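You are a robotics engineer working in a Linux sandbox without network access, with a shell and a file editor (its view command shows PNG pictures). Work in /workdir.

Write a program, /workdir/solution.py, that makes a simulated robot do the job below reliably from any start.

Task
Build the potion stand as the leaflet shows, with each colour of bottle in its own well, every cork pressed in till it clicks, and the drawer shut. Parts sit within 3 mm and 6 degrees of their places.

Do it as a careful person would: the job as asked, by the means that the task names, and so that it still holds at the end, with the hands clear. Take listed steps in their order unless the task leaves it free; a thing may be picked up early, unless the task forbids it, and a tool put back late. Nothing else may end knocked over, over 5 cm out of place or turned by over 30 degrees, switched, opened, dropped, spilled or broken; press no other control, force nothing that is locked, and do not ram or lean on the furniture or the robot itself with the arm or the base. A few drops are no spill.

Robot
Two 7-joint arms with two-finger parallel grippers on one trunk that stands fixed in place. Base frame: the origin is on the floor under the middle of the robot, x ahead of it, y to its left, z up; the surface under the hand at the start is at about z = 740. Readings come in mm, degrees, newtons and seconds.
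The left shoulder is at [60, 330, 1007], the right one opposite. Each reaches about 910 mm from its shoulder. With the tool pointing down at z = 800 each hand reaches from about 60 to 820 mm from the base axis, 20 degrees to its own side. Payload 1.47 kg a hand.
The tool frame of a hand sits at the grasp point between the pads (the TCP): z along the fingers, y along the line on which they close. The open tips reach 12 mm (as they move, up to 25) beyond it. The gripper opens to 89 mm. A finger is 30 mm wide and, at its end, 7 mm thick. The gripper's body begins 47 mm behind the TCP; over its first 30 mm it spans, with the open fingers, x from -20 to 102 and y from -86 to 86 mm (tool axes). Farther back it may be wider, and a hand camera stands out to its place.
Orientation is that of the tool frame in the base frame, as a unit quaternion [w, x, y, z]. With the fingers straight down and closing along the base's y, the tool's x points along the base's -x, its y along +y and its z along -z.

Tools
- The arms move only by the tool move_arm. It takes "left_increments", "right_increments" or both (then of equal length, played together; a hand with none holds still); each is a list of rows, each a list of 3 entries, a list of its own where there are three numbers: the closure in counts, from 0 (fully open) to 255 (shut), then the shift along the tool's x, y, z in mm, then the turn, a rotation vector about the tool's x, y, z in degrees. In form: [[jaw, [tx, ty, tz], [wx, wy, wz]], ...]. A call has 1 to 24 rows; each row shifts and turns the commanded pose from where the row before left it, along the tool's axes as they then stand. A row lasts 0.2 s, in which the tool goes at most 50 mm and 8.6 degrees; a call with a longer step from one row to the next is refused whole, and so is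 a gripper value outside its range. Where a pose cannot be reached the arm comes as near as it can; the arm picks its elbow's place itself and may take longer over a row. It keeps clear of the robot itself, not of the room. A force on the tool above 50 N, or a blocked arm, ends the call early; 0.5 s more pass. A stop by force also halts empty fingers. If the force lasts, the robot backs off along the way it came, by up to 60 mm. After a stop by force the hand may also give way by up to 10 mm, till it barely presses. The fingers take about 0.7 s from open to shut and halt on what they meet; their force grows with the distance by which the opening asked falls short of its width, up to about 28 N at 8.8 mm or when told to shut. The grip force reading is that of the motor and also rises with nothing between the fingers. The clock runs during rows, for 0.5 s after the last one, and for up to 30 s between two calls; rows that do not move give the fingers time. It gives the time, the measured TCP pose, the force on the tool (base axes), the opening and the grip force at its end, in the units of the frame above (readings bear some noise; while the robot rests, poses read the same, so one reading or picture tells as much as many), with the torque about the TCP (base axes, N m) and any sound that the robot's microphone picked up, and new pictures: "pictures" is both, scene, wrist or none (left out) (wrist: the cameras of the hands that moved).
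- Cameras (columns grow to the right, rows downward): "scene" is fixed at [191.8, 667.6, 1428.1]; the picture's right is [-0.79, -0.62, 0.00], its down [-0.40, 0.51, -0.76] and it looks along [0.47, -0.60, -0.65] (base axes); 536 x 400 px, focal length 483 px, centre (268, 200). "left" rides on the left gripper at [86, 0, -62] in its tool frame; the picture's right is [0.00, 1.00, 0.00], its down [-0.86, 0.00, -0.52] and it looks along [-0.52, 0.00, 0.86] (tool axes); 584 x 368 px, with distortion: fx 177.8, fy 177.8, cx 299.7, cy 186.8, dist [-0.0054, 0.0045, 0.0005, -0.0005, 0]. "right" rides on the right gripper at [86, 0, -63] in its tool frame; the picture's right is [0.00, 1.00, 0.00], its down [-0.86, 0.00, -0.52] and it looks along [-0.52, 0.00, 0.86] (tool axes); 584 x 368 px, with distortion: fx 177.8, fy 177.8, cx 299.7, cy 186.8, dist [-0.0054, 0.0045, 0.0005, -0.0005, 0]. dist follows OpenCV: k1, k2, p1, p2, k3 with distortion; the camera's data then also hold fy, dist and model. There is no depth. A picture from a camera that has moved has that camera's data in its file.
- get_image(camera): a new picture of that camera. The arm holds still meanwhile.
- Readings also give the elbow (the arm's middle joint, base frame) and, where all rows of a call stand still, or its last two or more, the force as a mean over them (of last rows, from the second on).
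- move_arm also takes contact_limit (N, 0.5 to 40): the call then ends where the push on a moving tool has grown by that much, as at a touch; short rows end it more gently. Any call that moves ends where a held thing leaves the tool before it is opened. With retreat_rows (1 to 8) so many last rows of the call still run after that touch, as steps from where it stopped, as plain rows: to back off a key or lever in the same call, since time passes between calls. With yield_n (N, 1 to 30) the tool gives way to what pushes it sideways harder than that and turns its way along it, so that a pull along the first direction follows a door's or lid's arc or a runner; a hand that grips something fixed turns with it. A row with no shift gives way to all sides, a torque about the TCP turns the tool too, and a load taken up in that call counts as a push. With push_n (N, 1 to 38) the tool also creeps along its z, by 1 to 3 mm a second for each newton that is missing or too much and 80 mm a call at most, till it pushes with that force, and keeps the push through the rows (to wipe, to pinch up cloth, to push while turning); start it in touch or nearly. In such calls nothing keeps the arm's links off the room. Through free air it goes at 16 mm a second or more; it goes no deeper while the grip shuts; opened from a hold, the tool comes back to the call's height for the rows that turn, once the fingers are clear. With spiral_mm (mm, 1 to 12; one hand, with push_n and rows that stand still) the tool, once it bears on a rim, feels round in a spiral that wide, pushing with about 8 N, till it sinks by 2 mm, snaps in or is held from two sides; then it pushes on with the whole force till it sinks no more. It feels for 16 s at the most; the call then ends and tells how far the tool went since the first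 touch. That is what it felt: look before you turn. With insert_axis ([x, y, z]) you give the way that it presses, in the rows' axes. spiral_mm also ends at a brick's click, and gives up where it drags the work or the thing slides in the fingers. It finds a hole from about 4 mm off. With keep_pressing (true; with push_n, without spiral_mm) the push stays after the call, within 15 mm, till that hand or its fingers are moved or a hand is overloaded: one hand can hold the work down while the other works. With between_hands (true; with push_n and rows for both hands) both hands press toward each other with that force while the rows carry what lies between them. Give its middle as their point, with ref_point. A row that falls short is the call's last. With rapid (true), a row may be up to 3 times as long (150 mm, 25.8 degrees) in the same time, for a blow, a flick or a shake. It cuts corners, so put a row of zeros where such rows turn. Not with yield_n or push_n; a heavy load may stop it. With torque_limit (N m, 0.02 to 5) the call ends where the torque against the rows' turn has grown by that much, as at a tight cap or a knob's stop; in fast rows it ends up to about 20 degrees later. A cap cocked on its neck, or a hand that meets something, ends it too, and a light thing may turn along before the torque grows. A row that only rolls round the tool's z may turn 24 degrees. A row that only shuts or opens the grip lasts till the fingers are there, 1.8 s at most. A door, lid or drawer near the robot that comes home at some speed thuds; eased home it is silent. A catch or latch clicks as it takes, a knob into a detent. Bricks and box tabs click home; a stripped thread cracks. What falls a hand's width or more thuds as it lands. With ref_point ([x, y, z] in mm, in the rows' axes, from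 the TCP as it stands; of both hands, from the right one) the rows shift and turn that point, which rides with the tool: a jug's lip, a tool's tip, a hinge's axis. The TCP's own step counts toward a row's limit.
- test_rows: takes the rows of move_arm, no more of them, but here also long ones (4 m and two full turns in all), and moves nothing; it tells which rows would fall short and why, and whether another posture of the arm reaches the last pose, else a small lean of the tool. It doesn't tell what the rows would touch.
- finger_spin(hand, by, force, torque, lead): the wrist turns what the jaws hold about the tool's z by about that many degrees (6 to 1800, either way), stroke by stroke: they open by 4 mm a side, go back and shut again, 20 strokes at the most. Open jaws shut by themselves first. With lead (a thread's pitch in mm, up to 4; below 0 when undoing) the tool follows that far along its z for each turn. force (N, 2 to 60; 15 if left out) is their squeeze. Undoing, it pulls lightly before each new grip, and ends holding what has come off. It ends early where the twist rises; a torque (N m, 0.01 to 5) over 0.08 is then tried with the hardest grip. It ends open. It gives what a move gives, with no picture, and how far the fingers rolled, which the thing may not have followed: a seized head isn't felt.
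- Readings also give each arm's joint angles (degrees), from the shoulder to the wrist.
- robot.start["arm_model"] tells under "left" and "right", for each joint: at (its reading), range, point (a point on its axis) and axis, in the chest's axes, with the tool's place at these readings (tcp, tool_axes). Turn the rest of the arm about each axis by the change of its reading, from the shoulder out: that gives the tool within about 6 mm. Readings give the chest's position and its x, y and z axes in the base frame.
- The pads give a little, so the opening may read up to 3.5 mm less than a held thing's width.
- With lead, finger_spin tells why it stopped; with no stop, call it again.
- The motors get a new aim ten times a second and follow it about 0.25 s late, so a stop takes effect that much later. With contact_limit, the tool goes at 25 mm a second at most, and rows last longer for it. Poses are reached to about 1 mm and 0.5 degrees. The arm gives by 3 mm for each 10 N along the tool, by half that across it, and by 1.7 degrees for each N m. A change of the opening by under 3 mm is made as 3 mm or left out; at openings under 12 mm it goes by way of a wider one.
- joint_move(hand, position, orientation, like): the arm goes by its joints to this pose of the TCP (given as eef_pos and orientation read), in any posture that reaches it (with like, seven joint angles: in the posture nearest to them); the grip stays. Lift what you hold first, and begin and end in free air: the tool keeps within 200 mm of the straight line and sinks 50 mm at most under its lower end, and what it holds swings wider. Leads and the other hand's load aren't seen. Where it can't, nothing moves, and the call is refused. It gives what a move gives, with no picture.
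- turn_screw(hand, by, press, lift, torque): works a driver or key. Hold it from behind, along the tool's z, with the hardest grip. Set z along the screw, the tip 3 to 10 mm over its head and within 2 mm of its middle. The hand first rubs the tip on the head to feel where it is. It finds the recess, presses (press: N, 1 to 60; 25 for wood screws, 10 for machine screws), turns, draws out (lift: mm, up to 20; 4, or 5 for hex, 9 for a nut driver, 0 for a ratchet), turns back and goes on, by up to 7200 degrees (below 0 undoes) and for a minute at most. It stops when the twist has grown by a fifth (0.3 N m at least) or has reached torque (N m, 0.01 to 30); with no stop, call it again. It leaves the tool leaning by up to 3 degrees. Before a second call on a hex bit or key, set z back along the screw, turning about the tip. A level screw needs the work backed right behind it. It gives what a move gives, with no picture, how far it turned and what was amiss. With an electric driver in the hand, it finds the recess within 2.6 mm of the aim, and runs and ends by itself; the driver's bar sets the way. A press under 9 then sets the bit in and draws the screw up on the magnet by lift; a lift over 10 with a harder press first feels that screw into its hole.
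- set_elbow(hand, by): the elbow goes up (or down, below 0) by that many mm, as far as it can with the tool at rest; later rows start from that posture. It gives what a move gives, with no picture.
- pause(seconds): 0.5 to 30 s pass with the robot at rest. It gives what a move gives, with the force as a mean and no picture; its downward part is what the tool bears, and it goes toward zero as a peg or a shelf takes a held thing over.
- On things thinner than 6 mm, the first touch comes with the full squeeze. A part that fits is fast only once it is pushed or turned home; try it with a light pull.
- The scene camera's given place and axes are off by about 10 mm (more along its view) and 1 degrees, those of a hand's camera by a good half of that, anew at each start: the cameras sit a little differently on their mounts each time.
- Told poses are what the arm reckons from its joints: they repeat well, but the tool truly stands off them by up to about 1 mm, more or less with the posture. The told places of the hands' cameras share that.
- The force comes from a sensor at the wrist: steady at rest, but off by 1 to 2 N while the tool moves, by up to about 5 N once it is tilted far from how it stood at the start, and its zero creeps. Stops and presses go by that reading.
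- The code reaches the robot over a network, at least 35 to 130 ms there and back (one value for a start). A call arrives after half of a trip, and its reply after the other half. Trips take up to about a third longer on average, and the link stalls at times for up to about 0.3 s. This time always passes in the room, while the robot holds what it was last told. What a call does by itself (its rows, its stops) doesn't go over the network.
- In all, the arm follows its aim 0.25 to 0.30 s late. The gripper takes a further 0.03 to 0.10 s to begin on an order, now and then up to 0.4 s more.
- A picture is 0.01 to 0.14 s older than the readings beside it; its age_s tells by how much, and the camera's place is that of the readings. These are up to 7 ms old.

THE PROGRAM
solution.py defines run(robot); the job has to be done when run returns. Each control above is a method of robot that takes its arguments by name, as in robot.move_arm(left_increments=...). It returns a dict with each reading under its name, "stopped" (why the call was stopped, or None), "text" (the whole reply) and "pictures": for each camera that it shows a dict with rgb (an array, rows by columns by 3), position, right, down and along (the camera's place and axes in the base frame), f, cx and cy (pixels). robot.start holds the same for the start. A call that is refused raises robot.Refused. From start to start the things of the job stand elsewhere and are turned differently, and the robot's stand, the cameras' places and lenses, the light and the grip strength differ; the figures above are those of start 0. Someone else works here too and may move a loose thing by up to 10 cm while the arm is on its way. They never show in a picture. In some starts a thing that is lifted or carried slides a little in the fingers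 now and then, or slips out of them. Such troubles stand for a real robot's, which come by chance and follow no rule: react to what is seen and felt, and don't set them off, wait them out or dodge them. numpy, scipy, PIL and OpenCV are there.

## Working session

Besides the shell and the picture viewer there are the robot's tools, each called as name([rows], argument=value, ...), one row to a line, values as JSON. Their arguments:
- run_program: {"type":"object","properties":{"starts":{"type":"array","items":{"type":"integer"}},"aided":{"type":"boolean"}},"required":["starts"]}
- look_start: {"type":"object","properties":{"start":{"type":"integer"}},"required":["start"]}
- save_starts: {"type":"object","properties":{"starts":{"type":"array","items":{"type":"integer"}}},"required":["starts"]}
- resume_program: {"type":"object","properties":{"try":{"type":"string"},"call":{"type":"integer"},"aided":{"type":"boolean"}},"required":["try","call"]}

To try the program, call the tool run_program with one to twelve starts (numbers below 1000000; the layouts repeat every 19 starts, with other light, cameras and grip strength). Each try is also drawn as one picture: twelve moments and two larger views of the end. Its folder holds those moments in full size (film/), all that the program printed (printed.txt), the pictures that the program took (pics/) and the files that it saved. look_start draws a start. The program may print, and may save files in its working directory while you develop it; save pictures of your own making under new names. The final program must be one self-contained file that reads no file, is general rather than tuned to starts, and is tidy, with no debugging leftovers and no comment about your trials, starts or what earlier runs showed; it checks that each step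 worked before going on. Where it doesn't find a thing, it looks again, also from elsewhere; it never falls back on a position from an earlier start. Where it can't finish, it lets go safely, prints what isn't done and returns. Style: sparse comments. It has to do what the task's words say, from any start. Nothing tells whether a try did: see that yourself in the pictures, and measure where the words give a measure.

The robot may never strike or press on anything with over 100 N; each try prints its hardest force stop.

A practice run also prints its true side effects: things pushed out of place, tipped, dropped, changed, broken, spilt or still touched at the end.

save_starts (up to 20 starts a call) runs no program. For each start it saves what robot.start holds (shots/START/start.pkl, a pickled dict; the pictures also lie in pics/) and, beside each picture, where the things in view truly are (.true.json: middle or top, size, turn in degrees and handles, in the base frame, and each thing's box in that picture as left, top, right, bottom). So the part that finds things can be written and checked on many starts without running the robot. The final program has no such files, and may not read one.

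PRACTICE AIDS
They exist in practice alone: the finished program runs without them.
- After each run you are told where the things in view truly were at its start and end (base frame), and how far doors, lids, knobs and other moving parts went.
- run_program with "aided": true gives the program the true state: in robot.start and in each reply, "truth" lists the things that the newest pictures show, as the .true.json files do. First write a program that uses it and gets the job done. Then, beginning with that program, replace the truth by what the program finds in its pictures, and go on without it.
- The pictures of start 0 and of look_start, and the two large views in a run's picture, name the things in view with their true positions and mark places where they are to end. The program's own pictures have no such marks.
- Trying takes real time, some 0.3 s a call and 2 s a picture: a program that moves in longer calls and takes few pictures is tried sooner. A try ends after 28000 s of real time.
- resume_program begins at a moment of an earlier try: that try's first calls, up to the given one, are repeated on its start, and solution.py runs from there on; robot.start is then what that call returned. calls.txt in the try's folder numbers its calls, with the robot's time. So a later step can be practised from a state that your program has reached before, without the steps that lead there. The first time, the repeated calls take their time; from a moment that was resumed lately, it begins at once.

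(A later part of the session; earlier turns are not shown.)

```bash
cd /workdir; sed -n 276,474p src/80_build.py
```

```text
        for least, T in sorted(options, key=lambda o: o[0]):
            q = self.reachable(hand, T, 20, obstacles) if least < best[0] - 0.1 else None
            if q is not None and least + hand.chain.strain(q)[0] / 3 < best[0] and self.route(hand, T, q):
                best = least + hand.chain.strain(q)[0] / 3, T, q
        log("watch", best[0], best[2])
        if best[1] is not None:
            try:
                self.travel(hand, *best[1:], may_park=False)
            except Trouble:
                hand.failures.append(best[1])
                raise

    # -------------------------------------------------------------- planning

    def engagement(self, thing):
        """How far the hand carries a part into its seat."""
        return np.linalg.norm(self.goal(thing)[1]) - 12 - 3.5 * (thing.shape is CORK)

    def around_seat(self, thing, ignore=()):
        return self.obstacles([thing, *ignore, *thing.hosts[:thing.shape is CORK]])

    def plan(self, thing, start=None, ignore=()):
        start = thing.pose if start is None else start
        holds = product(self.hands, [grip for grip in GRIPS[thing.shape] if grip.seats])
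        return Transfer(holds, thing.shape, start, *self.goal(thing), self.obstacles([thing, *ignore]),
                        self.around_seat(thing, ignore))

    def free_places(self, thing):
        """Yields the poses in which a part can be set down on the mat, place by place; the handiest first."""
        porch = box((-150, 75), span(0, 95), (0, 50), self.base.pose)
        solids = joined(self.solids([thing]), porch)
        radius = np.ptp(corners(thing.shape.boxes), axis=0).max() / 2
        P = carry(self.board.pose, patch((-170, 60), span(0, 320), 20))
        room = point_gaps(P + 3 * UP, solids).min(1) - radius
        ways = [np.linalg.norm(P - p, axis=1) for p in (carry(self.base.pose, (-120, 0, 0)), thing.pose[:3, 3])]
        rests = resting(thing)[:1 + (thing.shape is BOTTLE)]
        if thing.shape is CORK and thing.pose[2, 2] < -0.7:
            rests = [shift(z=13.5) @ spin("y", 125)]
        for rest in rests:
            turns, taken = [spin("z", a) @ rest for a in range(0, 360, 45)], []
            for p in P[np.argsort(ways[0] + ways[1] / 2 - 6 * np.minimum(room, 35))]:
                if len(taken) < 6 and all(np.linalg.norm(p - other) > 70 for other in taken):
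                    poses = [moved(T, p + 0.5 * UP) for T in turns]
                    poses = [T for T in poses if box_gap(placed(thing.shape.boxes, T), solids) > 5]
                    if poses:
                        taken.append(p)
                        yield poses[:1] if thing.shape is BOTTLE and rest[2, 2] > 0.9 else poses

    def detour(self, thing):
        """A transfer to a place from which the part can be seated; None if there is none."""
        obstacles = self.obstacles([thing])
        holds = list(dict.fromkeys((s.hand, s.grip) for s in islice(self.picks(thing, obstacles), 40)))
        for poses in self.free_places(thing) if holds else ():
            options = []
            for pose in poses:
                there = Transfer(holds, thing.shape, thing.pose, pose, 30 * UP, obstacles, obstacles)
                if there.pick:
                    options.append((there.cost + min(20, self.plan(thing, pose).cost), there))
            if options:
                return min(options, key=lambda o: o[0])[1]
        return None

    def takers(self, giver, hold, thing):
        """The grips by which the other hand can take a part out of this hold, each with its cost of seating it."""
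        taker, seat, options = self.other(giver), (*self.goal(thing), self.around_seat(thing)), []
        for grip, twin in product(GRIPS[thing.shape], alike(thing.shape, np.eye(4))):
            turned = Grip(twin @ grip.pose @ shift(z=tip_reach(grip.width)), grip.width, grip.cost, grip.seats)
            if box_gap(turned.swept(taker, 12), hold.swept(giver, 9)) > 5:
                puts = stances(taker, grip, thing.shape, *seat, (9, 4)) if grip.seats else []
                options.append((min(best_stance(puts, 1)[0], 12 + grip.cost + 3 * grip.seats), turned))
        return sorted(options, key=lambda o: o[0])

    def picks(self, thing, obstacles):
        """Yields the stances in which a hand can take a loose part, the best first."""
        more = ASKEW[thing.shape] if thing.shape in ROUND and abs(thing.pose[2, 2]) < 0.7 else []
        options = [s for hand, grip in product(self.hands, GRIPS[thing.shape] + more)
                   for s in pick_ups(hand, grip, thing.shape, thing.pose, obstacles)[:3]]
        return (s for s in sorted(options, key=lambda s: s.cost) if s.q is not None)

    def relay(self, thing):
        """The best way to pick a part up for handing it over, or None. The tips may touch what it lies on."""
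        costs = [(2 * s.cost + s.strain / 2 + cost, s)
                 for s in islice(self.picks(thing, placed(self.obstacles([thing]), shift(z=-1.6))), 12)
                 for cost, _ in self.takers(s.hand, s.grip, thing)[:1]]
        return min(costs, key=lambda c: c[0], default=(0, None))[1]

    def shut_in(self):
        """Bottles and corks near the stand that no hand could take once it is built."""
        built = joined(*[placed(t.shape.boxes, self.base.pose @ t.seat) for t in self.parts if t.shape is not CORK])
        return [t for t in self.loose() if t.shape in ROUND and gap(t.pose, self.base.pose)[0] < 170
                and not any(self.picks(t, joined(self.obstacles(self.loose()), grown(built, 5))))]

    def in_the_way(self, thing):
        """Loose parts that lie on the way to a part's seat."""
        goal, way = self.goal(thing)
        path = joined(*[placed(thing.shape.boxes, moved(goal, way * t)) for t in (0, 0.5, 1)])
        return [t for t in self.loose() if t is not thing and box_gap(t.boxes(), path) < 4]

    # -------------------------------------------------------------- handling

    def approach(self, stance, pose, q):
        self.stance = stance
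        self.make_room(stance.hand, stance.q)
        self.travel(stance.hand, pose, q)

    def pick(self, thing, stance):
        hand, believed = stance.hand, thing.pose
        log("pick", thing.name, tell(stance))
        hand.open(stance.opening)
        self.approach(stance, stance.off, stance.q[1])
        self.confirm(thing, self.look(hand))
        self.grasp(thing, stance, thing.pose @ inv(believed), stance.obstacles)
        hand.go(moved(hand.aimed, stance.way), 6)

    def grasp(self, thing, stance, correction, obstacles):
        hand, grip, goal = stance.hand, stance.grip, correction @ stance.pose
        if box_gap(placed(hand.boxes(stance.opening, grip.width), goal), obstacles) < -0.5:
            raise Trouble(f"the {thing.name} lies otherwise than was thought")
        hand.go(goal @ shift(z=-32))
        if not hand.line(goal, contact_limit=6) and gap(hand.pose, goal)[0] > 4:
            hand.line(goal @ shift(z=-45))
            self.lose(thing)
            raise Trouble(f"the fingers met something at the {thing.name}")
        hand.open(0)
        log("closed", hand.opening, grip.width, untwist(inv(goal) @ hand.pose), hand.force, *sound(hand))
        if not max(grip.width - 4, 0.3 * grip.width) < hand.opening < grip.width + 2.5:
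            hand.open(stance.opening + 4)
            hand.line(goal @ shift(z=-45))
            self.lose(thing)
            raise Trouble(f"the fingers missed the {thing.name}")
        slip = untwist(inv(correction @ stance.at @ grip.pose) @ hand.pose) * (1, 0, 1, 0, 1, 0)
        thing.pose = hand.pose @ inv(grip.pose @ twist(slip))
        hand.take(thing, grip.seats)

    def hand_over(self, giver):
        """Passes the held part to the other hand; says whether there was a way."""
        thing, taker, hold = giver.load, self.other(giver), self.held_grip(giver)
        pairs = (meeting(giver, hold, taker, grip, self.board.pose[2, 3], self.obstacles([thing]))
                 for _, grip in self.takers(giver, hold, thing)[:5])
        give, take = next((pair for pair in pairs if pair), (None, None))
        if give is None:
            return False
        log("hand over", tell(give), tell(take), take.grip.seats)
        self.approach(give, give.pose, give.q[0])
        self.stance = take
        taker.open(take.opening)
        self.travel(taker, take.off, take.q[1], may_park=False)
        fit = self.fit_part([self.look(h) for h in self.hands], thing, self.solids([thing]))
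        log("held", fit.support, untwist(inv(thing.pose) @ fit.pose))
        if fit.support > 0.42:
            thing.pose, giver.grip = fit.pose, inv(giver.pose) @ fit.pose
        self.grasp(thing, take, thing.pose @ inv(take.at), giver.solid())
        self.release(give)
        return True

    @staticmethod
    def release(stance):
        hand = stance.hand
        hand.let_go()
        hand.open(max(stance.opening, hand.opening + 4))
        hand.go(hand.aimed @ shift(z=-45), 10)

    def set_down(self, stance):
        hand, thing = stance.hand, stance.hand.load
        log("set down", tell(stance), stance.at[:3, 3])
        goal = moved(stance.at @ inv(hand.grip), stance.rise * UP)
        self.approach(stance, moved(goal, stance.way), stance.q[2])
        hand.line(moved(goal, -3 * UP), 2.5, contact_limit=2.5)
        self.release(stance)
        thing.lost = True

    def poise(self, point, way, obstacles):
        """Brings shut fingertips over a point, if they can go along a way from there; returns that stance."""
        _, stance = best_stance([Stance(hand, touch, frame(point), way, obstacles, [2])
                                 for hand, touch in product(self.hands, TOUCHES)])
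        if stance:
            log("poise", tell(stance), point, way)
            stance.hand.open(0)
            self.approach(stance, stance.off, stance.q[1])
        return stance

    @staticmethod
    def slide(stance, most):
        """Sets the fingertips down and draws what is under them along, with at most some force."""
        hand = stance.hand
        hand.failures.append(stance.pose)
        if not hand.line(moved(stance.pose, -5 * UP), 3, contact_limit=2):
            log("touch", hand.pose[:3, 3] - stance.pose[:3, 3], hand.force)
            hand.line(moved(hand.aimed, -2.3 * UP))
            log("down", hand.pose[:3, 3] - stance.pose[:3, 3], hand.force)
            hand.line(moved(hand.aimed, stance.way), 1.9, contact_limit=most)
            log("slid", hand.pose[:3, 3] - stance.pose[:3, 3], hand.force, hand.stopped)
            hand.line(moved(hand.aimed, 6 * UP), 3)
        hand.go(hand.aimed @ shift(z=-45))

    def drag(self, thing):
        """Draws a part that no grip reaches toward free room; says if there was a way."""
        boxes, solids, obstacles = thing.boxes(), self.solids([thing]), self.obstacles([thing])
        above, rays = corners(boxes).mean(0) + 1000 * UP, patch(span(0, 24), span(0, 24), 2, -1000)
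```

```bash
cd /workdir; cat src/40_kit.py src/50_hand.py
```

```text
# ---------------------------------------------------------------- the kit and the gripper, in mm
# Each part's frame is upright as in the finished stand: x to the back, y to the left.

XZ = frame(R=[[1, 0, 0], [0, 0, -1], [0, 1, 0]])
YZ = frame(R=[[0, 0, 1], [1, 0, 0], [0, 1, 0]])
HOLE = (0, 1, 1)
TABLE_HEIGHT = 740.0
MAT_THICKNESS = 6.0
MAT_SPAN = (-200, 320), (-360, 360)
BASE_THICKNESS = 13.6


def span(middle, half):
    return middle - half, middle + half


def make_board():
    """The mat with the leaflet and the holders; the origin is on the mat, under the base's place."""
    leaflet = shift(122.2, 0, 5.3) @ spin("y", 30)
    s = Shape(box((0, 4), span(0, 210), (-3, 296), leaflet), box((122, 300), span(0, 210), (0, 4)))
    s.rim(rectangle((-198.6, 318.5), span(0, 358.7)), 0)
    s.rim(rectangle(span(0, 210), (0, 294))[::-1], 0, -1, T=leaflet @ YZ)
    for y in (-135, 135):
        s.prism(rectangle(span(30, 56.2), span(y, 9.2)), (0, 19.5))
        s.boxes = joined(s.boxes, box(span(30, 56.2), span(y, 9.2), (0, 19.5)))
    for x, y in ((-145, 80), (-145, 140), (-152, 245), (-145, 300), (-90, 290)):
        s.rim(rectangle(span(x, 11), span(y, 11)), 6, 1, HOLE)
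        s.rim(rectangle(span(x, 5), span(y, 5))[::-1], 6, 1, HOLE)
        walls = [box((5, 11), span(0, 11), (0, 6), shift(x, y) @ spin("z", a)) for a in range(0, 360, 90)]
        s.boxes = joined(s.boxes, *walls)
    for k in (-1, 1):
        rails = [box(span(x, 25), span(45 * k - 260, 5), (0, 13)) for x in (-145, -70)]
        s.boxes = joined(s.boxes, *rails, box(span(80, 8), span(36 * k - 255, 7), (0, 10)))
    return s


def make_base():
    s = Shape(box(span(0, 60), span(0, 85), (-BASE_THICKNESS, 0)), box((-3.5, 1), span(0, 50), (0, 8)))
    s.prism(rectangle(span(0, 60), span(0, 85)), (-13.3, 0), (0, -1, 0))
    for y, x in product((-62, 62), (span(-30, 7.35), span(32, 13.3))):
        s.rim(rectangle(x, span(y, 3.3))[::-1], 0, 1, HOLE)
    return s


def make_side():
    blocks = [((-50, 50), (0, 34)), ((-37, -23), (-7.5, 5)), ((19, 45), (-7.5, 5)), ((-35, -21), (0, 46)),
              ((-6, 50), (0, 74)), ((7, 21), (0, 86)), ((35, 50), (0, 148)), ((35, 41), (0, 160)),
              ((44, 50), (0, 160))]
    s = Shape(*[box(x, (-3, 3), z) for x, z in blocks])
    s.prism([(-49.8, 0), (-36.9, 0), (-36.9, -7.5), (-23.1, -7.5), (-23.1, 0), (19, 0), (19, -7.5), (45, -7.5),
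             (45, 0), (49.8, 0), (49.8, 159.9), (44.4, 159.9), (44.4, 147.8), (40.6, 147.8), (40.6, 159.9),
             (35.2, 159.9), (35.2, 73.8), (20.8, 73.8), (20.8, 85.8), (7.2, 85.8), (7.2, 73.8), (-5.7, 73.8),
             (-5.7, 33.7), (-21.2, 33.7), (-21.2, 45.8), (-34.8, 45.8), (-34.8, 33.7), (-49.8, 33.7)],
            (-2.85, 2.85), T=XZ)
    return s


def make_shelf(wells):
    s = Shape(box(span(0, 19), span(0, 75), (0, 10)))
    s.prism(rectangle(span(0, 19.1), span(0, 75)), (0.6, 10), (0, 0, 1))
    for y in (-62, 62):
        s.rim(rectangle(span(0, 7.2), span(y, 3.15))[::-1], 10, 1, HOLE)
    for y in wells:
        s.rim(circle(0, y, 12.42)[::-1], 10, 1, HOLE)
    return s


def make_sign():
    blocks = [((-75, 75), (10, 26)), ((-58, 58), (0, 26)), ((-75, -66), (0, 26)), ((66, 75), (0, 26)),
              ((-34, 34), (0, 34.5)), ((-14, 14), (0, 39.5))]
    s = Shape(*[box((-1.5, 1.5), y, z) for y, z in blocks])
    notches = [p for y in (-62, 62) for p in ((y - 3.4, 0), (y - 3.4, 9.9), (y + 3.4, 9.9), (y + 3.4, 0))]
    arch = [(y, np.sqrt(108 ** 2 - y * y) - 67.8) for y in np.linspace(53.6, -53.6, 13)]
    s.prism([(-74.9, 0), *notches, (74.9, 0), (74.9, 26), *arch, (-74.9, 26)], (-1.5, 1.5), T=YZ)
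    return s


def make_drawer():
    x, y, z, knob = span(0, 23), span(0, 58.3), (0, 32), shift(-23, 0, 16.2) @ spin("y", -90)
    walls = [b for k in (-1, 1) for b in (box(span(21 * k, 2), y, z), box(x, span(56.3 * k, 2), z))]
    s = Shape(box(x, y, (0, 3)), *walls, drum(5.7, (5.6, 13.7), knob))
    s.prism(rectangle(span(0, 22.9), span(0, 58.15)), (0, 31.7))
    s.rim(rectangle(span(0, 22.9), span(0, 58.15)), 4.2, 0)
    s.rim(rectangle(span(0, 19.05), span(0, 54.3))[::-1], 31.7, 1, (0, 0, 1))
    s.lathe([(0, 5.6), (6.15, 5.6), (6.15, 13.7), (0, 13.7)], T=knob, n=16)
    return s


def make_bottle():
    s = Shape(drum(11.2, (0, 28)), drum(9.3, (0, 32)), drum(7.1, (0, 45.5)))
    s.lathe([(0, 0.6), (11.6, 0.6), (11.6, 26.9), (10.85, 30.1), (7.6, 34.7), (7.6, 45.5), (4.75, 45.5),
             (4.75, 45.4)], [(11.6, 16.2), (11.6, 21.7)])
    return s


def make_cork():
    s = Shape(drum(7.0, (0, 12.6)), drum(4.4, (-8.2, 1)))
    s.lathe([(0, -8.2), (3.5, -8.2), (4.6, -6.7), (4.6, 0), (7.3, 0), (7.3, 12.5), (0, 12.5)])
    return s


BOARD, BASE, SIDE, SIGN = make_board(), make_base(), make_side(), make_sign()
DRAWER, BOTTLE, CORK = make_drawer(), make_bottle(), make_cork()
LOWER_SHELF, UPPER_SHELF = make_shelf((-36, 0, 36)), make_shelf((-20, 20))
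ROUND, SHELVES = (BOTTLE, CORK), (LOWER_SHELF, UPPER_SHELF)


def tip_reach(opening):
    return np.sqrt(55 ** 2 - (opening / 2 - 9) ** 2) - 30.04


def finger_edges(opening):
    s = Shape()
    for k in (-1, 1):
        T = shift(0, k * opening / 2, tip_reach(opening)) @ np.diag([1.0, k, 1, 1])
        dark = (1, -1, 0)
        s.edge((15.15, 2.5, -2.03), (15.15, 5, -2.03), (1, 0, 0), (0, 0, 1), dark, T, 0.6)
        if opening > 30:
            s.edge((-15.3, 0.23, -38), (-15.3, 0.23, -5), (0, -1, 0), (-1, 0, 0), dark, T)
            s.edge((-10, 0.18, -1.07), (10, 0.18, -1.07), (0, -1, 0), (0, 0, 1), dark, T)
        else:
            s.edge((7.94, 9, -11.9), (7.94, 11.5, -11.9), (1, 0, 0), (0, 0, 1), dark, T, 0.6)
        if opening < 60:
            s.edge((17.75, 6.02, -12), (17.75, 6.02, -4), (1, 0, 0), (0, 1, 0), dark, T, 2)
            s.edge((10.66, 12.5, -36), (10.66, 12.5, -18), (1, 0, 0), (0, 1, 0), dark, T, 2)
    return s


@cache
def finger_boxes(opening, narrowest=None):
    """The fingers and their links, swept from one opening to a narrower one."""
    narrowest = opening if narrowest is None else narrowest
    a, b = narrowest / 2, opening / 2
    near, far = sorted((tip_reach(opening), tip_reach(narrowest)))
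    return joined(*[box(span(0, x), (k * inner, k * outer), (near - back, far - front)) for k in (-1, 1)
                    for x, inner, outer, back, front in ((15.3, a, b + 7, 45, 0), (11, a, b + 13, 45, 12),
                                                         (19, a, b + 27, 65, 38), (19, a, min(b + 52, 86), 100, 56))])


PALM = joined(box(span(0, 29), span(0, 52), (-95, -42)), box(span(0, 38), span(0, 46), (-185, -95)))
WRIST = joined(PALM, box(span(0, 40), span(0, 40), (-290, -185)), box((-58, -30), span(0, 16), (-117, -78)),
               box((70, 111), span(0, 17), (-97, -55)), box((35, 85), span(0, 12), (-122, -85)))


# ---------------------------------------------------------------- the hands

class Trouble(Exception):
    """A step didn't work; it may be tried again."""


class Hand:
    def __init__(self, robot, side):
        self.robot, self.side, self.chain = robot, side, Chain(robot.start, side)
        self.mount = Unknown([7, 7, 7, 0.7, 0.7, 0.7])
        self.jaw, self.load, self.grip, self.width, self.seats = 0, None, None, 0.0, True
        self.white, self.failures, self.clicks = None, [], 0
        self.read(robot.start)
        self.aimed, self.picture = self.pose, robot.start["pictures"][side]
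        self.camera = inv(self.pose) @ camera_pose(self.picture)
        x, y, z = self.chain.points[0]
        self.body = joined(box(span(x, 72), span(y, 72), (0, z + 70)), drum(150, (0, z + 150), shift(x, -y)),
                           box((-300, 30), span(0, 80), (0, z + 800)))

    def read(self, reply):
        w, x, y, z = reply[self.side + "_orientation"]
        self.pose = frame(reply[self.side + "_eef_pos"], Rotation.from_quat([x, y, z, w]).as_matrix())
        self.q = np.array(reply[self.side + "_joint angles"], float)
        self.force = np.array(reply[self.side + "_wrist_force"], float)
        self.opening = reply[self.side + "_opening"]
        self.stopped = reply["stopped"]
        self.clicks += any(line.startswith("heard") and ("snap" in line or "click" in line)
                           for line in reply["text"].splitlines())
        self.text = reply["text"]  # DEV
        if self.load:
            self.load.pose = self.pose @ self.grip
            if self.opening < max(self.width - 4.5, 0.3 * self.width):
                self.slipped()

    def slipped(self):
        """The fingers have given: when they come to rest, they tell if they still hold the part."""
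        thing = self.let_go()
        self.call("pause", seconds=1)
        self.aimed, thing.lost = self.pose, self.opening < 0.9
        if thing.lost:
            raise Trouble(f"the {thing.name} slipped out of the {self.side} hand")
        self.take(thing, False)
        raise Trouble(f"the {thing.name} turned in the {self.side} hand")

    def call(self, tool, **arguments):
        try:
            self.read(getattr(self.robot, tool)(**arguments))
        except self.robot.Refused as refusal:
            raise Trouble(f"{tool} was refused: {refusal}") from None

    def take(self, thing, seats):
        self.load, self.grip, self.width, self.seats = thing, inv(self.pose) @ thing.pose, self.opening, seats

    def failed_near(self, pose):
        return sum(max(gap(pose, T)) < 25 for T in self.failures)

    def let_go(self):
        thing, self.load = self.load, None
        return thing

    def lower(self):
        """Lets the held part go where it first touches something below."""
        self.line(moved(self.aimed, -400 * UP), 4, contact_limit=3)
        self.let_go()
        self.open(self.opening + 10)
        self.line(self.aimed @ shift(z=-45), 10)

    def snapshot(self):
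        self.picture = self.robot.get_image(camera=self.side)["pictures"][self.side]
        return self.picture

    def rows(self, steps, **options):
        rows = [[self.jaw, s[:3].tolist(), s[3:].tolist()] for s in steps]
        self.call("move_arm", **{self.side + "_increments": rows}, **options)

    def line(self, goal, pace=30.0, **options):
        """Straight to a pose; False if something stopped the hand."""
        start = self.aimed
        distance, angle = gap(start, goal)
        n = int(max(distance / pace, angle / 7)) + 1
        poses = [blend(start, goal, i / n) for i in range(n + 1)]
        steps = [untwist(inv(a) @ b) for a, b in zip(poses, poses[1:])]
        for i in range(0, n, 24):
            self.aimed = poses[min(n, i + 24)]
            self.rows(steps[i:i + 24], **options)
            if self.stopped:
                way = goal[:3, 3] - start[:3, 3]
                self.aimed = blend(start, goal, (self.pose[:3, 3] - start[:3, 3]) @ way / (way @ way + 1e-9))
                break
        self.aimed = blend(self.aimed, self.pose, 1 if max(gap(self.aimed, self.pose)) > 4 else 0.2)
        return not self.stopped

    def go(self, goal, pace=30.0, **options):
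        if not self.line(goal, pace, **options) or max(gap(self.pose, goal)) > 5:
            raise Trouble(f"the {self.side} hand didn't get to its place ({self.stopped or 'out of reach'})")

    def swing(self, goal, q, halvings=2):
        """By the joints; where the arm finds no way, by halves, and the shortest of them straight."""
        x, y, z, w = Rotation.from_matrix(goal[:3, :3]).as_quat().tolist()
        try:
            self.read(self.robot.joint_move(hand=self.side, position=goal[:3, 3].tolist(), orientation=[w, x, y, z],
                                            like=q.tolist()))
        except self.robot.Refused:
            log("REFUSED", self.side, halvings, self.q, q)
            if halvings and np.abs(q - self.q).max() > 12:
                middle = (self.q + q) / 2
                self.swing(self.chain.forward(middle)[0][0], middle, halvings - 1)
                self.swing(goal, q, halvings - 1)
            else:
                self.go(goal)
            return
        self.aimed = self.pose if self.stopped else goal
        if self.stopped:
            raise Trouble(f"the {self.side} arm was stopped on its way ({self.stopped})")

    def press(self, way, most):
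        """Pushes ever harder along a way, giving to the sides, till a step after a click; then draws back."""
        R, sunk, idle, clicks = self.aimed[:3, :3], np.zeros(3), self.force, self.clicks
        push, aside = 0.0, np.zeros(3)
        for _ in range(20):
            clicked = self.clicks > clicks
            step = way * np.clip((most - push) / 2, 0.6, 3.5) + np.clip(0.2 * aside, -1, 1)
            self.rows([np.r_[step @ R, 0, 0, 0]])
            push, sunk = (idle - self.force) @ way, sunk + step
            aside = self.force - idle + push * way
            log("press", self.pose[:3, 3] - self.aimed[:3, 3], self.force, self.clicks - clicks)
            if clicked or self.stopped or push > most - 0.5:
                break
        if not self.stopped:
            self.rows([np.r_[-sunk @ R / 8, 0, 0, 0]] * 8)
        self.aimed = self.pose

    def pinches(self, boxes):
        """Whether both pads bear on these solids, give or take a little to either side."""
        pad = patch(span(0, 14), (tip_reach(self.width) - 40, tip_reach(self.width) - 1), 2)[:, (0, 2, 1)]
        return any(all(point_gaps(carry(self.pose, pad + (0, y, 0)), boxes).min() < 0
                       for y in span(aside, max(0.0, self.width / 2 - 1.8))) for aside in (0, -1.5, 1.5))

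    def open(self, opening):
        jaw = int(np.clip(round((88.9 - opening) / 0.3505), 0, 255)) if opening else 255
        if jaw != self.jaw:
            self.jaw = jaw
            self.rows([np.zeros(6)])

    def boxes(self, opening=None, narrowest=None):
        return joined(finger_boxes(self.opening if opening is None else opening, narrowest), grown(WRIST, 3))

    def loaded(self, *poses):
        """The hand with its load; at the given poses also with the load slid down in the fingers."""
        holds = [self.grip] + [inv(T) @ shift(z=-25) @ T @ self.grip for T in poses] if self.load else []
        return joined(self.boxes(), *[placed(self.load.shape.boxes, hold) for hold in holds])

    def links(self, q):
        """Centres and radii of balls that cover the arm, for rows of joint angles."""
        _, P, axes = self.chain.forward(q)
        balls = [(P[:, 0] + (P[:, 2] - P[:, 0]) * t, 75) for t in (0.4, 0.7, 1)]
        balls += [(P[:, 3] + (P[:, 4] - P[:, 3]) * t, 85 - 25 * t) for t in np.linspace(0, 1, 6)]
        balls += [(P[:, 4] + axes[:, 5] * k, 55) for k in (-45, 45)]
        return np.stack([c for c, _ in balls], 1), np.array([r for _, r in balls])

    def solid(self, q=None):
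        """The whole arm as boxes in the base frame."""
        centres, radii = self.links(self.q if q is None else q)
        balls = [box(*[span(v, 0.8 * r) for v in c]) for c, r in zip(centres[0], radii)]
        return joined(placed(self.boxes(), self.pose if q is None else self.chain.forward(q)[0][0]), *balls)

    def own_blockers(self, pose):
        return placed(joined(grown(finger_boxes(self.opening), 1.2), PALM), pose)
```

```bash
cd /workdir; cat src/60_world.py src/75_plan.py
```

```text
# ---------------------------------------------------------------- the work place, and moving about in it

LIFTS = ((0, 0, 0), (0, 0, 50), (0, 0, 110), (-70, 0, 60), (-40, 0, 180), (-110, 0, 250))


def patch(x, y, step, z=0.0):
    """A level grid of points."""
    lines = [np.linspace(a, b, int((b - a) / step) + 1) for a, b in (x, y)]
    return np.stack(np.meshgrid(*lines, [z], indexing="ij"), -1).reshape(-1, 3)


class Thing:
    """A part; its seat is its pose in the finished stand, where it mates with its hosts over some depth."""

    def __init__(self, name, shape, tint=None, seat=np.eye(4), hosts=(), depth=0.0):
        self.name, self.shape, self.tint = name, shape, tint
        self.seat, self.hosts, self.depth = seat, hosts, depth
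        self.pose, self.lost, self.placed, self.done = None, True, False, False
        self.tries = self.moves = 0

    def boxes(self):
        return placed(self.shape.boxes, self.pose)


class World:
    def __init__(self, robot):
        self.robot = robot
        self.left, self.right = self.hands = Hand(robot, "left"), Hand(robot, "right")
        self.board = Thing("board", BOARD)
        self.things, self.doubted = [self.board], []

    def other(self, hand):
        return self.right if hand is self.left else self.left

    def height(self, p):
        """The height of the mat or the table under a point."""
        x, y, _ = carry(inv(self.board.pose), p)
        (x0, x1), (y0, y1) = MAT_SPAN
        return self.board.pose[2, 3] - (0 if x0 < x < x1 and y0 < y < y1 else MAT_THICKNESS)

    def doubts(self, pose):
        """How often something was thought to be at this place, and then wasn't seen or felt there."""
        return sum(gap(T, pose)[0] < 8 for T in self.doubted)

    def headroom(self):
        """How high something may stand that isn't known of."""
        return max([32] + [np.ptp(corners(t.shape.boxes)[:, 2]) for t in self.things[1:] if t.lost])

    def solids(self, ignore=()):
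        return joined(*[t.boxes() for t in self.things if not t.lost and t not in ignore])

    def nudgeable(self, thing):
        """The loose corks that a bigger thing may have pushed aside in falling."""
        return [t for t in self.things if t.shape is CORK and thing.shape is not CORK and not t.placed and not t.lost]

    def obstacles(self, ignore=()):
        ground = joined(box(*MAT_SPAN, (-50, 0)), box(span(0, 1500), span(0, 1500), (-300, -MAT_THICKNESS)))
        return joined(self.solids(ignore), placed(ground, self.board.pose))

    @staticmethod
    def clearance(hand, q, boxes, obstacles, poses=None):
        """The least gap between obstacles and an arm that carries these boxes through rows of joint angles."""
        poses = hand.chain.forward(q)[0] if poses is None else poses
        (centres, radii), obstacles = hand.links(q), joined(obstacles, hand.body)
        arm = (point_gaps(centres[:, 4:].reshape(-1, 3), obstacles).min(1).reshape(len(centres), -1) - radii[4:]).min()
        return min(arm - 8, box_gap(joined(*[placed(boxes, T) for T in poses]), obstacles))

    @staticmethod
    def straight(hand, q, start, goal, boxes, obstacles, margin):
        """The joint angles at the end of a straight move, or None if it is blocked or out of reach."""
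        distance, angle = gap(start, goal)
        poses = np.array([blend(start, goal, t) for t in np.linspace(0, 1, int(max(distance / 12, angle / 5)) + 2)])
        Q, ok = hand.chain.solve(poses, np.tile(q, (len(poses), 1)), margin=4)
        smooth = ok.all() and np.abs(np.diff(Q, axis=0)).max() < 14 and hand.chain.strain(Q).max() < 6
        return Q[-1] if smooth and World.clearance(hand, Q, boxes, obstacles, poses) >= margin else None

    @staticmethod
    def swings(hand, q0, q1):
        """A move by the joints, cut into short legs: on a long one the arm picks its own way."""
        Q = np.linspace(q0, q1, int(np.abs(q1 - q0).max() / 50) + 2)[1:]
        return list(zip(hand.chain.forward(Q)[0], Q))

    def roam(self, hand, ends, boxes, obstacles):
        """Joint angles from one end to the other, through two random trees; None if these don't meet.

        The hand strays from the box between its ends only as far as it has to."""
        rng = np.random.default_rng(len(hand.failures))
        rooms = np.array([self.clearance(hand, q, boxes, obstacles) - 1 for q in ends])
        low, high = np.sort(hand.chain.forward(ends)[0][:, :3, 3], axis=0)

        def reach(a, b):
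            for Q in np.linspace(a, b, 3 * int(np.abs(b - a).max() / 7 + 1) + 1)[1:].reshape(-1, 3, 7):
                wanted = min(18, (rooms + 0.5 * np.abs(Q[:, None] - ends).max(2).min(0)).min())
                poses = hand.chain.forward(Q)[0]
                strayed = np.maximum(low - poses[:, :3, 3], poses[:, :3, 3] - high).max()
                if strayed > 60 + 2 * k or self.clearance(hand, Q, boxes, obstacles, poses) < wanted:
                    break
                a = Q[-1]
            return a

        trees = [[[q]] for q in ends]
        for k in range(400):
            noise = rng.normal(size=7) * (30, 25, 12, 20, 35, 35, 40) * min(1, 0.3 + k / 150)
            target = ends[0] + rng.random() * (ends[1] - ends[0]) + noise
            target = np.clip(target, hand.chain.low + 12, hand.chain.high - 12)
            for tree in trees[::1 if k % 2 else -1]:
                branch = min(tree, key=lambda b: np.linalg.norm(b[-1] - target))
                target = reach(branch[-1], target)
                tree.append(branch + [target])
            rest, path = trees[0][-1] + trees[1][-1][::-1], [ends[0]]
            if np.allclose(trees[0][-1][-1], trees[1][-1][-1]):
                while len(rest) > 1:
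                    cuts = (i for i in range(len(rest) - 1, 1, -1) if np.allclose(reach(rest[0], rest[i]), rest[i]))
                    rest = rest[next(cuts, 1):]
                    path.append(rest[0])
                return path
        return None

    def route(self, hand, goal, q, roaming=True):
        """Legs to a pose, or None; straight ones have no joint angles."""
        firm, boxes = hand.loaded(), hand.loaded(hand.pose, goal)
        obstacles = joined(self.obstacles([hand.load]), grown(self.other(hand).solid(), 4))
        ends = [(hand.pose, hand.q), (goal, q)]
        margins = [min(4, self.clearance(hand, at, firm, obstacles, [T]) - 0.5) for T, at in ends]
        if margins[1] < -4:
            return None
        if gap(hand.pose, goal)[0] < 150 and np.abs(q - hand.q).max() < 30:
            if self.straight(hand, hand.q, hand.pose, goal, boxes, obstacles, min(margins)) is not None:
                return [(goal, None)]

        @cache
        def raised(end, lift):
            (T, at), carried = ends[end], boxes if lift[0] else firm
            return self.straight(hand, at, T, moved(T, lift), carried, obstacles, margins[end]) if any(lift) else at

        def legs(a, path, b):
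            middle = [leg for p, r in zip(path, path[1:]) for leg in self.swings(hand, p, r)][:-1]
            up, down = [(moved(hand.pose, a), None)] * any(a), [(goal, None)] * any(b)
            return up + middle + [(moved(goal, b), path[-1])] + down

        wary = joined(obstacles, box(span(0, 900), span(0, 900), (-50, self.headroom()), self.board.pose))
        for a, b in sorted(product(LIFTS, LIFTS), key=lambda p: np.abs(p).sum()):
            p, r = raised(0, a), raised(1, b)
            if p is not None and r is not None:
                if self.clearance(hand, np.linspace(p, r, int(np.abs(r - p).max() / 3) + 2), boxes, wary) >= 18:
                    return legs(a, [p, r], b)
        a, b = (LIFTS[bool(self.clearance(hand, at, boxes, wary) < 20 and raised(end, LIFTS[1]) is not None)]
                for end, (_, at) in enumerate(ends))
        stops = np.array([raised(0, a), raised(1, b)])
        heeded = wary if self.clearance(hand, stops, boxes, wary) > 4 else obstacles
        path = roaming and self.roam(hand, stops, boxes, heeded)
        log("roam", hand.side, roaming, path and len(path))
        return legs(a, path, b) if path else None

    def travel(self, hand, goal, q, may_park=True):
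        legs = self.route(hand, goal, q, not may_park)
        for movers in ([self.other(hand)], [hand, self.other(hand)]) if may_park else ():
            if legs is None:
                self.park(*movers)
                legs = self.route(hand, goal, q)
        if legs is None:
            raise Trouble(f"no clear way for the {hand.side} hand")
        for pose, at in legs:
            hand.go(pose) if at is None else hand.swing(pose, at)
        if at is not None:
            hand.call("pause", seconds=0.5)

    def make_room(self, hand, q):
        """Parks the other arm if it is near this one at any of these rows of joint angles."""
        other = self.other(hand)
        if self.clearance(hand, np.array(q), hand.loaded(), other.solid()) < 12:
            self.park(other)

    def park(self, *hands):
        """Takes hands to their own sides, out of each other's way, if there is a way."""
        for hand in hands:
            x, y, z = hand.chain.points[0]
            place = shift(x + 170, y * 1.7, z + 80)
            options = [(place @ aim(a), q) for a in range(0, 360, 45) for q in hand.chain.postures(place @ aim(a))[:1]]
            if gap(hand.pose, place)[0] > 10:
                pose, q = min(options, key=lambda o: hand.chain.strain(o[1]) + np.abs(o[1] - hand.q).max() / 200)
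                with suppress(Trouble):
                    self.travel(hand, pose, q, may_park=False)

    def lens(self, hand, pose, other_q=None):
        blockers = joined(hand.own_blockers(pose), self.other(hand).solid(other_q))
        return Lens(hand.picture, pose @ hand.camera, hand.mount, blockers)

    def view(self, hand, picture):
        return View(picture, hand.mount, joined(hand.own_blockers(hand.pose), grown(self.other(hand).solid(), 1)))

    def look(self, hand):
        """A new view from a hand; the mat in it tells what white looks like."""
        view = self.view(hand, hand.snapshot())
        P = carry(self.board.pose, patch((-190, 110), span(0, 350), 20))
        u, v = np.rint(view.project(P[view.shows(P + UP, self.solids())])).astype(int).T
        if hand.white is None or len(u) > 150:
            hand.white = np.median(view.image[v, u] if len(u) > 20 else view.image.reshape(-1, 3), 0)
        view.white = hand.white
        return view

    def reachable(self, hand, pose, margin=20.0, obstacles=None):
        """Joint angles for an empty hand at a pose, clear of everything; else None."""
        obstacles = self.obstacles() if obstacles is None else obstacles
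        if box_gap(placed(hand.boxes(), pose), obstacles) >= margin:
            for q in hand.chain.postures(pose)[:3]:
                if hand.chain.strain(q) < 4 and self.clearance(hand, q, hand.boxes(), obstacles) >= margin:
                    return q
        return None

    @staticmethod
    def viewpoints(hand, point, obstacles, margin):
        """Poses within reach from which a hand's camera has a point in the free part of its picture."""
        poses = [frame(point) @ aim(heading, slope) @ spin("z", roll) @ shift(z=-distance) @ spin("y", aside)
                 @ frame(-hand.camera[:3, 3]) for heading, slope, roll, distance, aside in
                 product(range(0, 360, 24), (35, 55, 72), (0, 90, 180, 270), (140, 185, 250), (0, 22))]
        return [T for T in poses if 280 < np.linalg.norm(carry(T, (0, 0, -279)) - hand.chain.points[0]) < 690
                and T[2, 2] < -0.2 and box_gap(placed(hand.boxes(), T), obstacles, margin) >= margin]

    def survey(self, points, times=2.0):
        """Yields views from above till each of these points on the table has been seen well enough."""
        low, high = points.min(0), points.max(0)
        places = patch((low[0] - 40, high[0]), (low[1], high[1]), 75, self.board.pose[2, 3])
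        options, lowest = [], max(150, self.headroom() + 48)
        for hand, p, height, swung in product(self.hands, places, (lowest, lowest + 65), (-60, 0, 60)):
            x, y, _ = p - hand.chain.points[0]
            pose = frame(p + height * UP) @ aim(np.degrees(np.arctan2(y, x)) + swung, -8)
            across = -p[1] * np.sign(hand.chain.points[0, 1])
            if 280 < np.hypot(x, y) < 720 and across < 110 and box_gap(placed(hand.boxes(), pose), self.solids()) > 20:
                lens = Lens(hand.picture, pose @ hand.camera, hand.mount, hand.own_blockers(pose))
                eye = lens.pose[:3, 3]
                near = np.clip((400 - np.linalg.norm(points - eye, axis=1)) / 160, 0, 1)
                near[near > 0] *= lens.shows(points[near > 0] + 8 * UP, self.solids(), 12)
                options.append((hand, pose, eye, near))
        need, hand = np.full(len(points), times), None

        def gain(option):
            return np.minimum(option[3], need).mean() * (1 if option[0] is hand else 0.6)

        while options and need.mean() > 0.03 * times:
            options.sort(key=gain)
            if gain(options[-1]) < 0.012:
                break
            mover, pose, eye, near = options.pop()
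            q = self.reachable(mover, pose)
            if q is not None:
                if hand not in (None, mover):
                    self.park(hand)
                hand = mover
                with suppress(Trouble):
                    self.travel(hand, pose, q)
                    need = np.maximum(need - near, 0)
                    options = [o for o in options if np.linalg.norm(o[2] - eye) > 70]
                    yield self.look(hand)


# ---------------------------------------------------------------- choosing grips

class Grip:
    """A way to hold a part: the fingertips' frame in the part's, the width there, and how little it is liked."""

    def __init__(self, tips, width, cost, seats):
        self.pose, self.width, self.cost, self.seats = tips @ shift(z=-tip_reach(width)), width, cost, seats

    def swept(self, hand, spare):
        """The room that a hand takes in coming and going, in the part's frame."""
        return joined(*[placed(hand.boxes(self.width + spare, self.width), self.pose @ shift(z=-d)) for d in (0, 45)])


def grips(point, heading, pitch, width, cost=0.0, seats=True, swivel=0):
    """A grip, with the camera to either side. Those that can't seat a part serve to set it down elsewhere."""
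    tips = shift(*point) @ aim(heading, pitch)
    return [Grip(tips @ spin("z", swivel + a), width, cost, seats) for a in (0, 180)]


def cork_grips(pitch, cost):
    """The finger's corner stays just off the top that the cork lies on, and its end crosses the head's underside."""
    x = min(0.0, 5.6 - 15 * np.cos(np.radians(pitch))) if pitch > 25 else 0.0
    return grips((x, 0, 1.0 + x * np.tan(np.radians(pitch))), 0, pitch, 14.6, cost)


def askew(shape, heading, pitch, aside, depth):
    """Grips on a lying cork or bottle from any side; it is held aside of the pads' middle, at some depth."""
    T = shift(z=4) @ spin("x", heading)
    across = carry(inv(T), corners(shape.boxes))[:, 1]
    tips = T @ shift(y=(across.min() + across.max()) / 2) @ aim(0, 90 - pitch) @ shift(aside, 0, depth)
    return [Grip(tips @ spin("z", a), np.ptp(across), 3 + pitch / 30, False) for a in (0, 180)]


def side_on(point, depth, heading, width, swivel, cost=0.0):
    """Grips from two opposite faces, the tips going to some depth past a point; for parts that have fallen over."""
    return [g for a in (heading, heading + 180)
            for g in grips(carry(frame(point) @ spin("z", a), (depth, 0, 0)), a, 90, width, cost, False, swivel)]


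SHELF_GRIPS = ([g for z, pitch in product((-4.5, 1.5), (0, -15, 15, -30, 30))
                for g in grips((0, 0, z), 90, pitch, 38.2, abs(pitch) / 30 + 0.4 * (z > 0))]
               + [g for y, pitch in ((0, 0), (22, 0), (22, 15)) for g in grips((0, y, 3), 90, pitch, 38.2, 2)]
               + [g for y in (-45, 45) for g in side_on((0, y, 5.3), 5, 0, 9.4, 90)]
               + [g for y, (z, pitch) in product((25, 45, 62), ((1, 0), (9.5, 180)))
                  for g in grips((0, y, z), 90, pitch, 38.2, abs(y - 45) / 40, seats=False)])
GRIPS = {
    SIDE: [g for x, z, pitch, cost in ((6, 54.5, 25, 0), (10, 52, 40, 0.5), (12, 52, 55, 1), (-20, 19, 50, 3))
           for g in grips((x, 0, z), 0, pitch, 5.7, cost)] + grips((42.5, 0, 128), 0, 0, 5.7, 1, seats=False)
    + side_on((22, 0, 54), 3.3, 90, 55.5, 0) + side_on((-30, 0, 19.15), 3.3, 90, 53.3, 90, 0.5)
    + side_on((42.5, 0, 108), 3.3, 90, 14.6, 0) + side_on((42.5, 0, 135), 3.3, 90, 14.6, 0, 1),
    LOWER_SHELF: SHELF_GRIPS,
    UPPER_SHELF: SHELF_GRIPS,
    SIGN: [g for y, pitch in product((0, -20, 20), range(-60, 61, 12))
           for g in grips((0, y, 16), 90, pitch, 3, abs(pitch) / 50 + abs(y) / 40)]
    + [g for y, pitch in ((-40, 24), (40, -24)) for g in grips((0, y, 14), 90, pitch, 3, 1.5)]
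    + [g for k, (y, width) in product((-1, 1), ((8, 40.2), (22, 40), (36, 38.1), (69, 26)))
       for g in side_on((0, k * y, width / 2), 2.1, 0, width, 90)],
    DRAWER: [g for y, z, pitch in product((-25, 25), (7.5, 14), (0, -15, 15)) if z > 10 or not pitch
             for g in grips((-21, y, z), 90, pitch, 3.8, abs(pitch) / 30 + z / 4)]
    + [g for y in (-36, 36) for g in side_on((0, y, 15.85), 0, 0, 31.7, 90)
       + grips((0, y, 16), 90, 180, 45.8, seats=False) + grips((0, y, 14), 90, 0, 45.8, 0.5, seats=False)
       + grips((21, y, 14), 90, 0, 3.8, 1, seats=False)]
    + [g for y, k in product((-56.3, 56.3), (-1, 0, 1)) for g in grips((4 * k, y, 22), 0, 25 * k, 3.8, 3, seats=False)],
    BOTTLE: [g for pitch, cost in ((0, 0.2), (20, 0), (45, 0.3), (60, 0.8))
             for g in grips((0, 0, 18 + pitch / 25), 0, pitch, 23.2, cost)]
    + grips((9, 0, 24), 0, 90, 23.2, 2) + grips((4.5, 0, 16), 0, 90, 23.2, 3, seats=False),
    CORK: [g for pitch, cost in ((0, 0), (20, 0), (35, 0.4), (45, 0), (60, 0.3)) for g in cork_grips(pitch, cost)]
    + grips((5.6, 0, 16.5), 0, 90, 14.6, 2.0)
    + [g for z in (10, 4.5) for g in grips((-8, 0, z), 0, 180, 14.6, 1.0, seats=False)]
    + grips((5.6, 0, 6), 0, 90, 14.6, seats=False)
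    + [g for y in (-9, 9) for g in grips((5.6, y, 2.15), 0, 90, 20.7, 1.0, seats=False, swivel=90)],
}
GRIPS = {shape: [g for g in found if box_gap(placed(WRIST, g.pose), shape.boxes) > 3] for shape, found in GRIPS.items()}
ASKEW = {CORK: [g for heading, hold in product(range(0, 360, 20), ((0, 8, 5.6), (25, 10.9, 4.1), (45, 11.2, 3.9)))
                for g in askew(CORK, heading, *hold)],
         BOTTLE: [g for heading, hold in product((90, 270), ((0, 0, 9), (0, 8, 9), (25, 6, 6.5), (45, 8, 6.5)))
                  for g in askew(BOTTLE, heading, *hold)]}
TOUCHES = [Grip(aim(heading, pitch) @ shift(x=-edge) @ spin("z", a), 0, pitch / 15, False)
           for heading, pitch in product(range(0, 360, 20), (0, 25, 45, 60))
           for a, edge in (((0, 15), (180, 15), (90, 7), (270, 7)) if pitch else [(0, 0)])]
PUSHES = {
    DRAWER: [g for a in (20, 35, 50) for g in
             grips(carry(shift(-36.7, 0, 16.2) @ aim(0, a), (15, 0, 0)), 0, a, 0, abs(a - 35) / 30)],
    CORK: [g for a in (0, 12, 24, 36) for g in
           grips(carry(shift(z=12.5) @ aim(0, a), (-14.5 * (a > 0), 0, 0)), 0, a, 0, a / 20)],
}


def alike(shape, pose):
    """The poses in which a part is the same as in this one, as far as a grip can use them."""
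    if shape in ROUND and abs(pose[2, 2]) < 0.7:
        axis = unit(pose[:3, 2] * (1, 1, abs(pose[2, 2]) > 0.1))
        y = unit(np.cross(UP, axis))
        return [frame(pose[:3, 3], np.c_[np.cross(y, axis), y, axis])]
    step = 20 if shape in ROUND else 180 if shape in SHELVES else 360
    return [pose @ spin("z", a) for a in range(0, 360, step)]


class Stance:
    """A hand on a part at some place: the loaded hand comes or goes along way, the open one along its fingers."""

    def __init__(self, hand, grip, at, way, obstacles, spares, rises=(0,)):
        self.hand, self.grip, self.at, self.way, self.obstacles = hand, grip, at, way, obstacles
        self.cost = np.inf
        reach = np.linalg.norm(carry(at @ grip.pose, (0, 0, -279)) - hand.chain.points[0])
        for rise, spare in product(rises, spares) if 200 < reach < 735 else ():
            self.pose, self.opening = moved(at @ grip.pose, rise * UP), grip.width + spare
            self.room = box_gap(placed(hand.boxes(self.opening, grip.width), self.pose), obstacles, 8)
            if self.room > 0.9:
                self.off, self.rise = self.pose @ shift(z=-45), rise
                self.cost = grip.cost / 2 + abs(reach - 480) / 250 + 0.5 / self.room + 4 / spare + rise / 3
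                self.cost += (12 - box_gap(placed(WRIST, self.pose), obstacles, 12)) / 6
                self.cost += 1.5 * hand.failed_near(self.pose) + self.blind()
                break

    def blind(self):
        """Whether something stands between the hand's camera and its fingertips."""
        eye = carry(self.pose, self.hand.camera[:3, 3])
        sight = carry(self.pose, (0, 0, tip_reach(self.grip.width))) - eye
        return bool(first_hit(eye, unit(sight)[None], self.obstacles)[0] < np.linalg.norm(sight))

    @cached_property
    def q(self):
        """Joint angles on the part, off it with open fingers, and along the way with the load; or None."""
        hand, margin = self.hand, min(self.room, 2) - 0.5
        for q in hand.chain.postures(self.pose)[:3]:
            ends = [World.straight(hand, q, self.pose, end, hand.boxes(opening), self.obstacles, margin)
                    for end, opening in ((self.off, self.opening), (moved(self.pose, self.way), self.grip.width))]
            if hand.chain.strain(q) < 3.5 and not any(end is None for end in ends):
                return q, *ends
        return None

    @property
    def strain(self):
        return self.hand.chain.strain(self.q).max()


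def stances(hand, grip, shape, pose, *rest):
    """A grip's stances on a part, the best first; a shelf is rather not turned end for end."""
    found = [Stance(hand, grip, at, *rest) for at in alike(shape, pose)]
    if shape in SHELVES:
        found[1].cost += 3
    return sorted([s for s in found if s.cost < np.inf], key=lambda s: s.cost)


def pick_ups(hand, grip, shape, pose, obstacles):
    return stances(hand, grip, shape, pose, 26 * UP, obstacles, (16, 9, 5), (0, 1, 2.2))


def best_stance(options, enough=2):
    """The easiest of the first few stances that the arm can really take, with its cost."""
    able = islice((s for s in sorted(options, key=lambda s: s.cost) if s.cost < np.inf and s.q is not None), enough)
    return min([(s.cost + s.strain / 2, s) for s in able], key=lambda c: c[0], default=(np.inf, None))


class Transfer:
    """The best hand and grip to take a part from one pose to another; pick is None if there is none."""

    def __init__(self, holds, shape, start, goal, way, before, after):
        options = []
        for hand, grip in holds:
            picks = pick_ups(hand, grip, shape, start, before)
            puts = stances(hand, grip, shape, goal, way, after, (9, 4)) if picks else []
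            if puts:
                options.append((picks[0].cost + puts[0].cost, picks, puts))
        self.pick, self.put, self.cost = None, None, np.inf
        for least, picks, puts in sorted(options, key=lambda o: o[0]):
            if least < self.cost - 0.6:
                cost, pick = best_stance(picks[:8])
                more, put = best_stance(puts[:8] if pick else [])
                if cost + more < self.cost:
                    self.cost, self.pick, self.put = cost + more, pick, put


def meeting(giver, hold, taker, grip, ground, obstacles):
    """The easiest stances of two hands on the same part in free air between the arms, or None."""
    turns, middle = Rotation.random(400, 0).as_matrix(), (hold.pose + grip.pose)[:3, 3] / 2
    places = [giver.chain.points[0] * (1, 0, 0) + (x, 0, ground + z) for x in (290, 380) for z in (200, 290)]
    poses = np.array([frame(p - R @ middle, R) for p in places for R in turns])
    awkward = poses[:, 2, 3] / 3
    for hand, g in (giver, hold), (taker, grip):
        wrist, shoulder = (poses @ g.pose @ shift(z=-279))[:, :3, 3], hand.chain.points[0]
        awkward = awkward + np.abs(np.linalg.norm(wrist - shoulder, axis=1) - 430)
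        awkward += 2 * np.maximum(0, 120 - wrist[:, 1] * np.sign(shoulder[1]))
        awkward += 2 * np.maximum(0, ground + 260 - wrist[:, 2])

    def pairs():
        for at in poses[np.argsort(awkward)[:80]]:
            give = Stance(giver, hold, at, np.zeros(3), obstacles, [9])
            take = Stance(taker, grip, at, np.zeros(3), obstacles, [12])
            if (give.cost + take.cost < np.inf and give.q is not None and take.q is not None
                    and World.clearance(taker, np.array(take.q), taker.boxes(take.opening), giver.solid(give.q[0])) > 4
                    and World.clearance(giver, give.q[0], placed(giver.load.shape.boxes, giver.grip), obstacles) > 20):
                yield give, take

    return min(islice(pairs(), 4), key=lambda pair: sum(s.cost + s.strain for s in pair), default=None)
```

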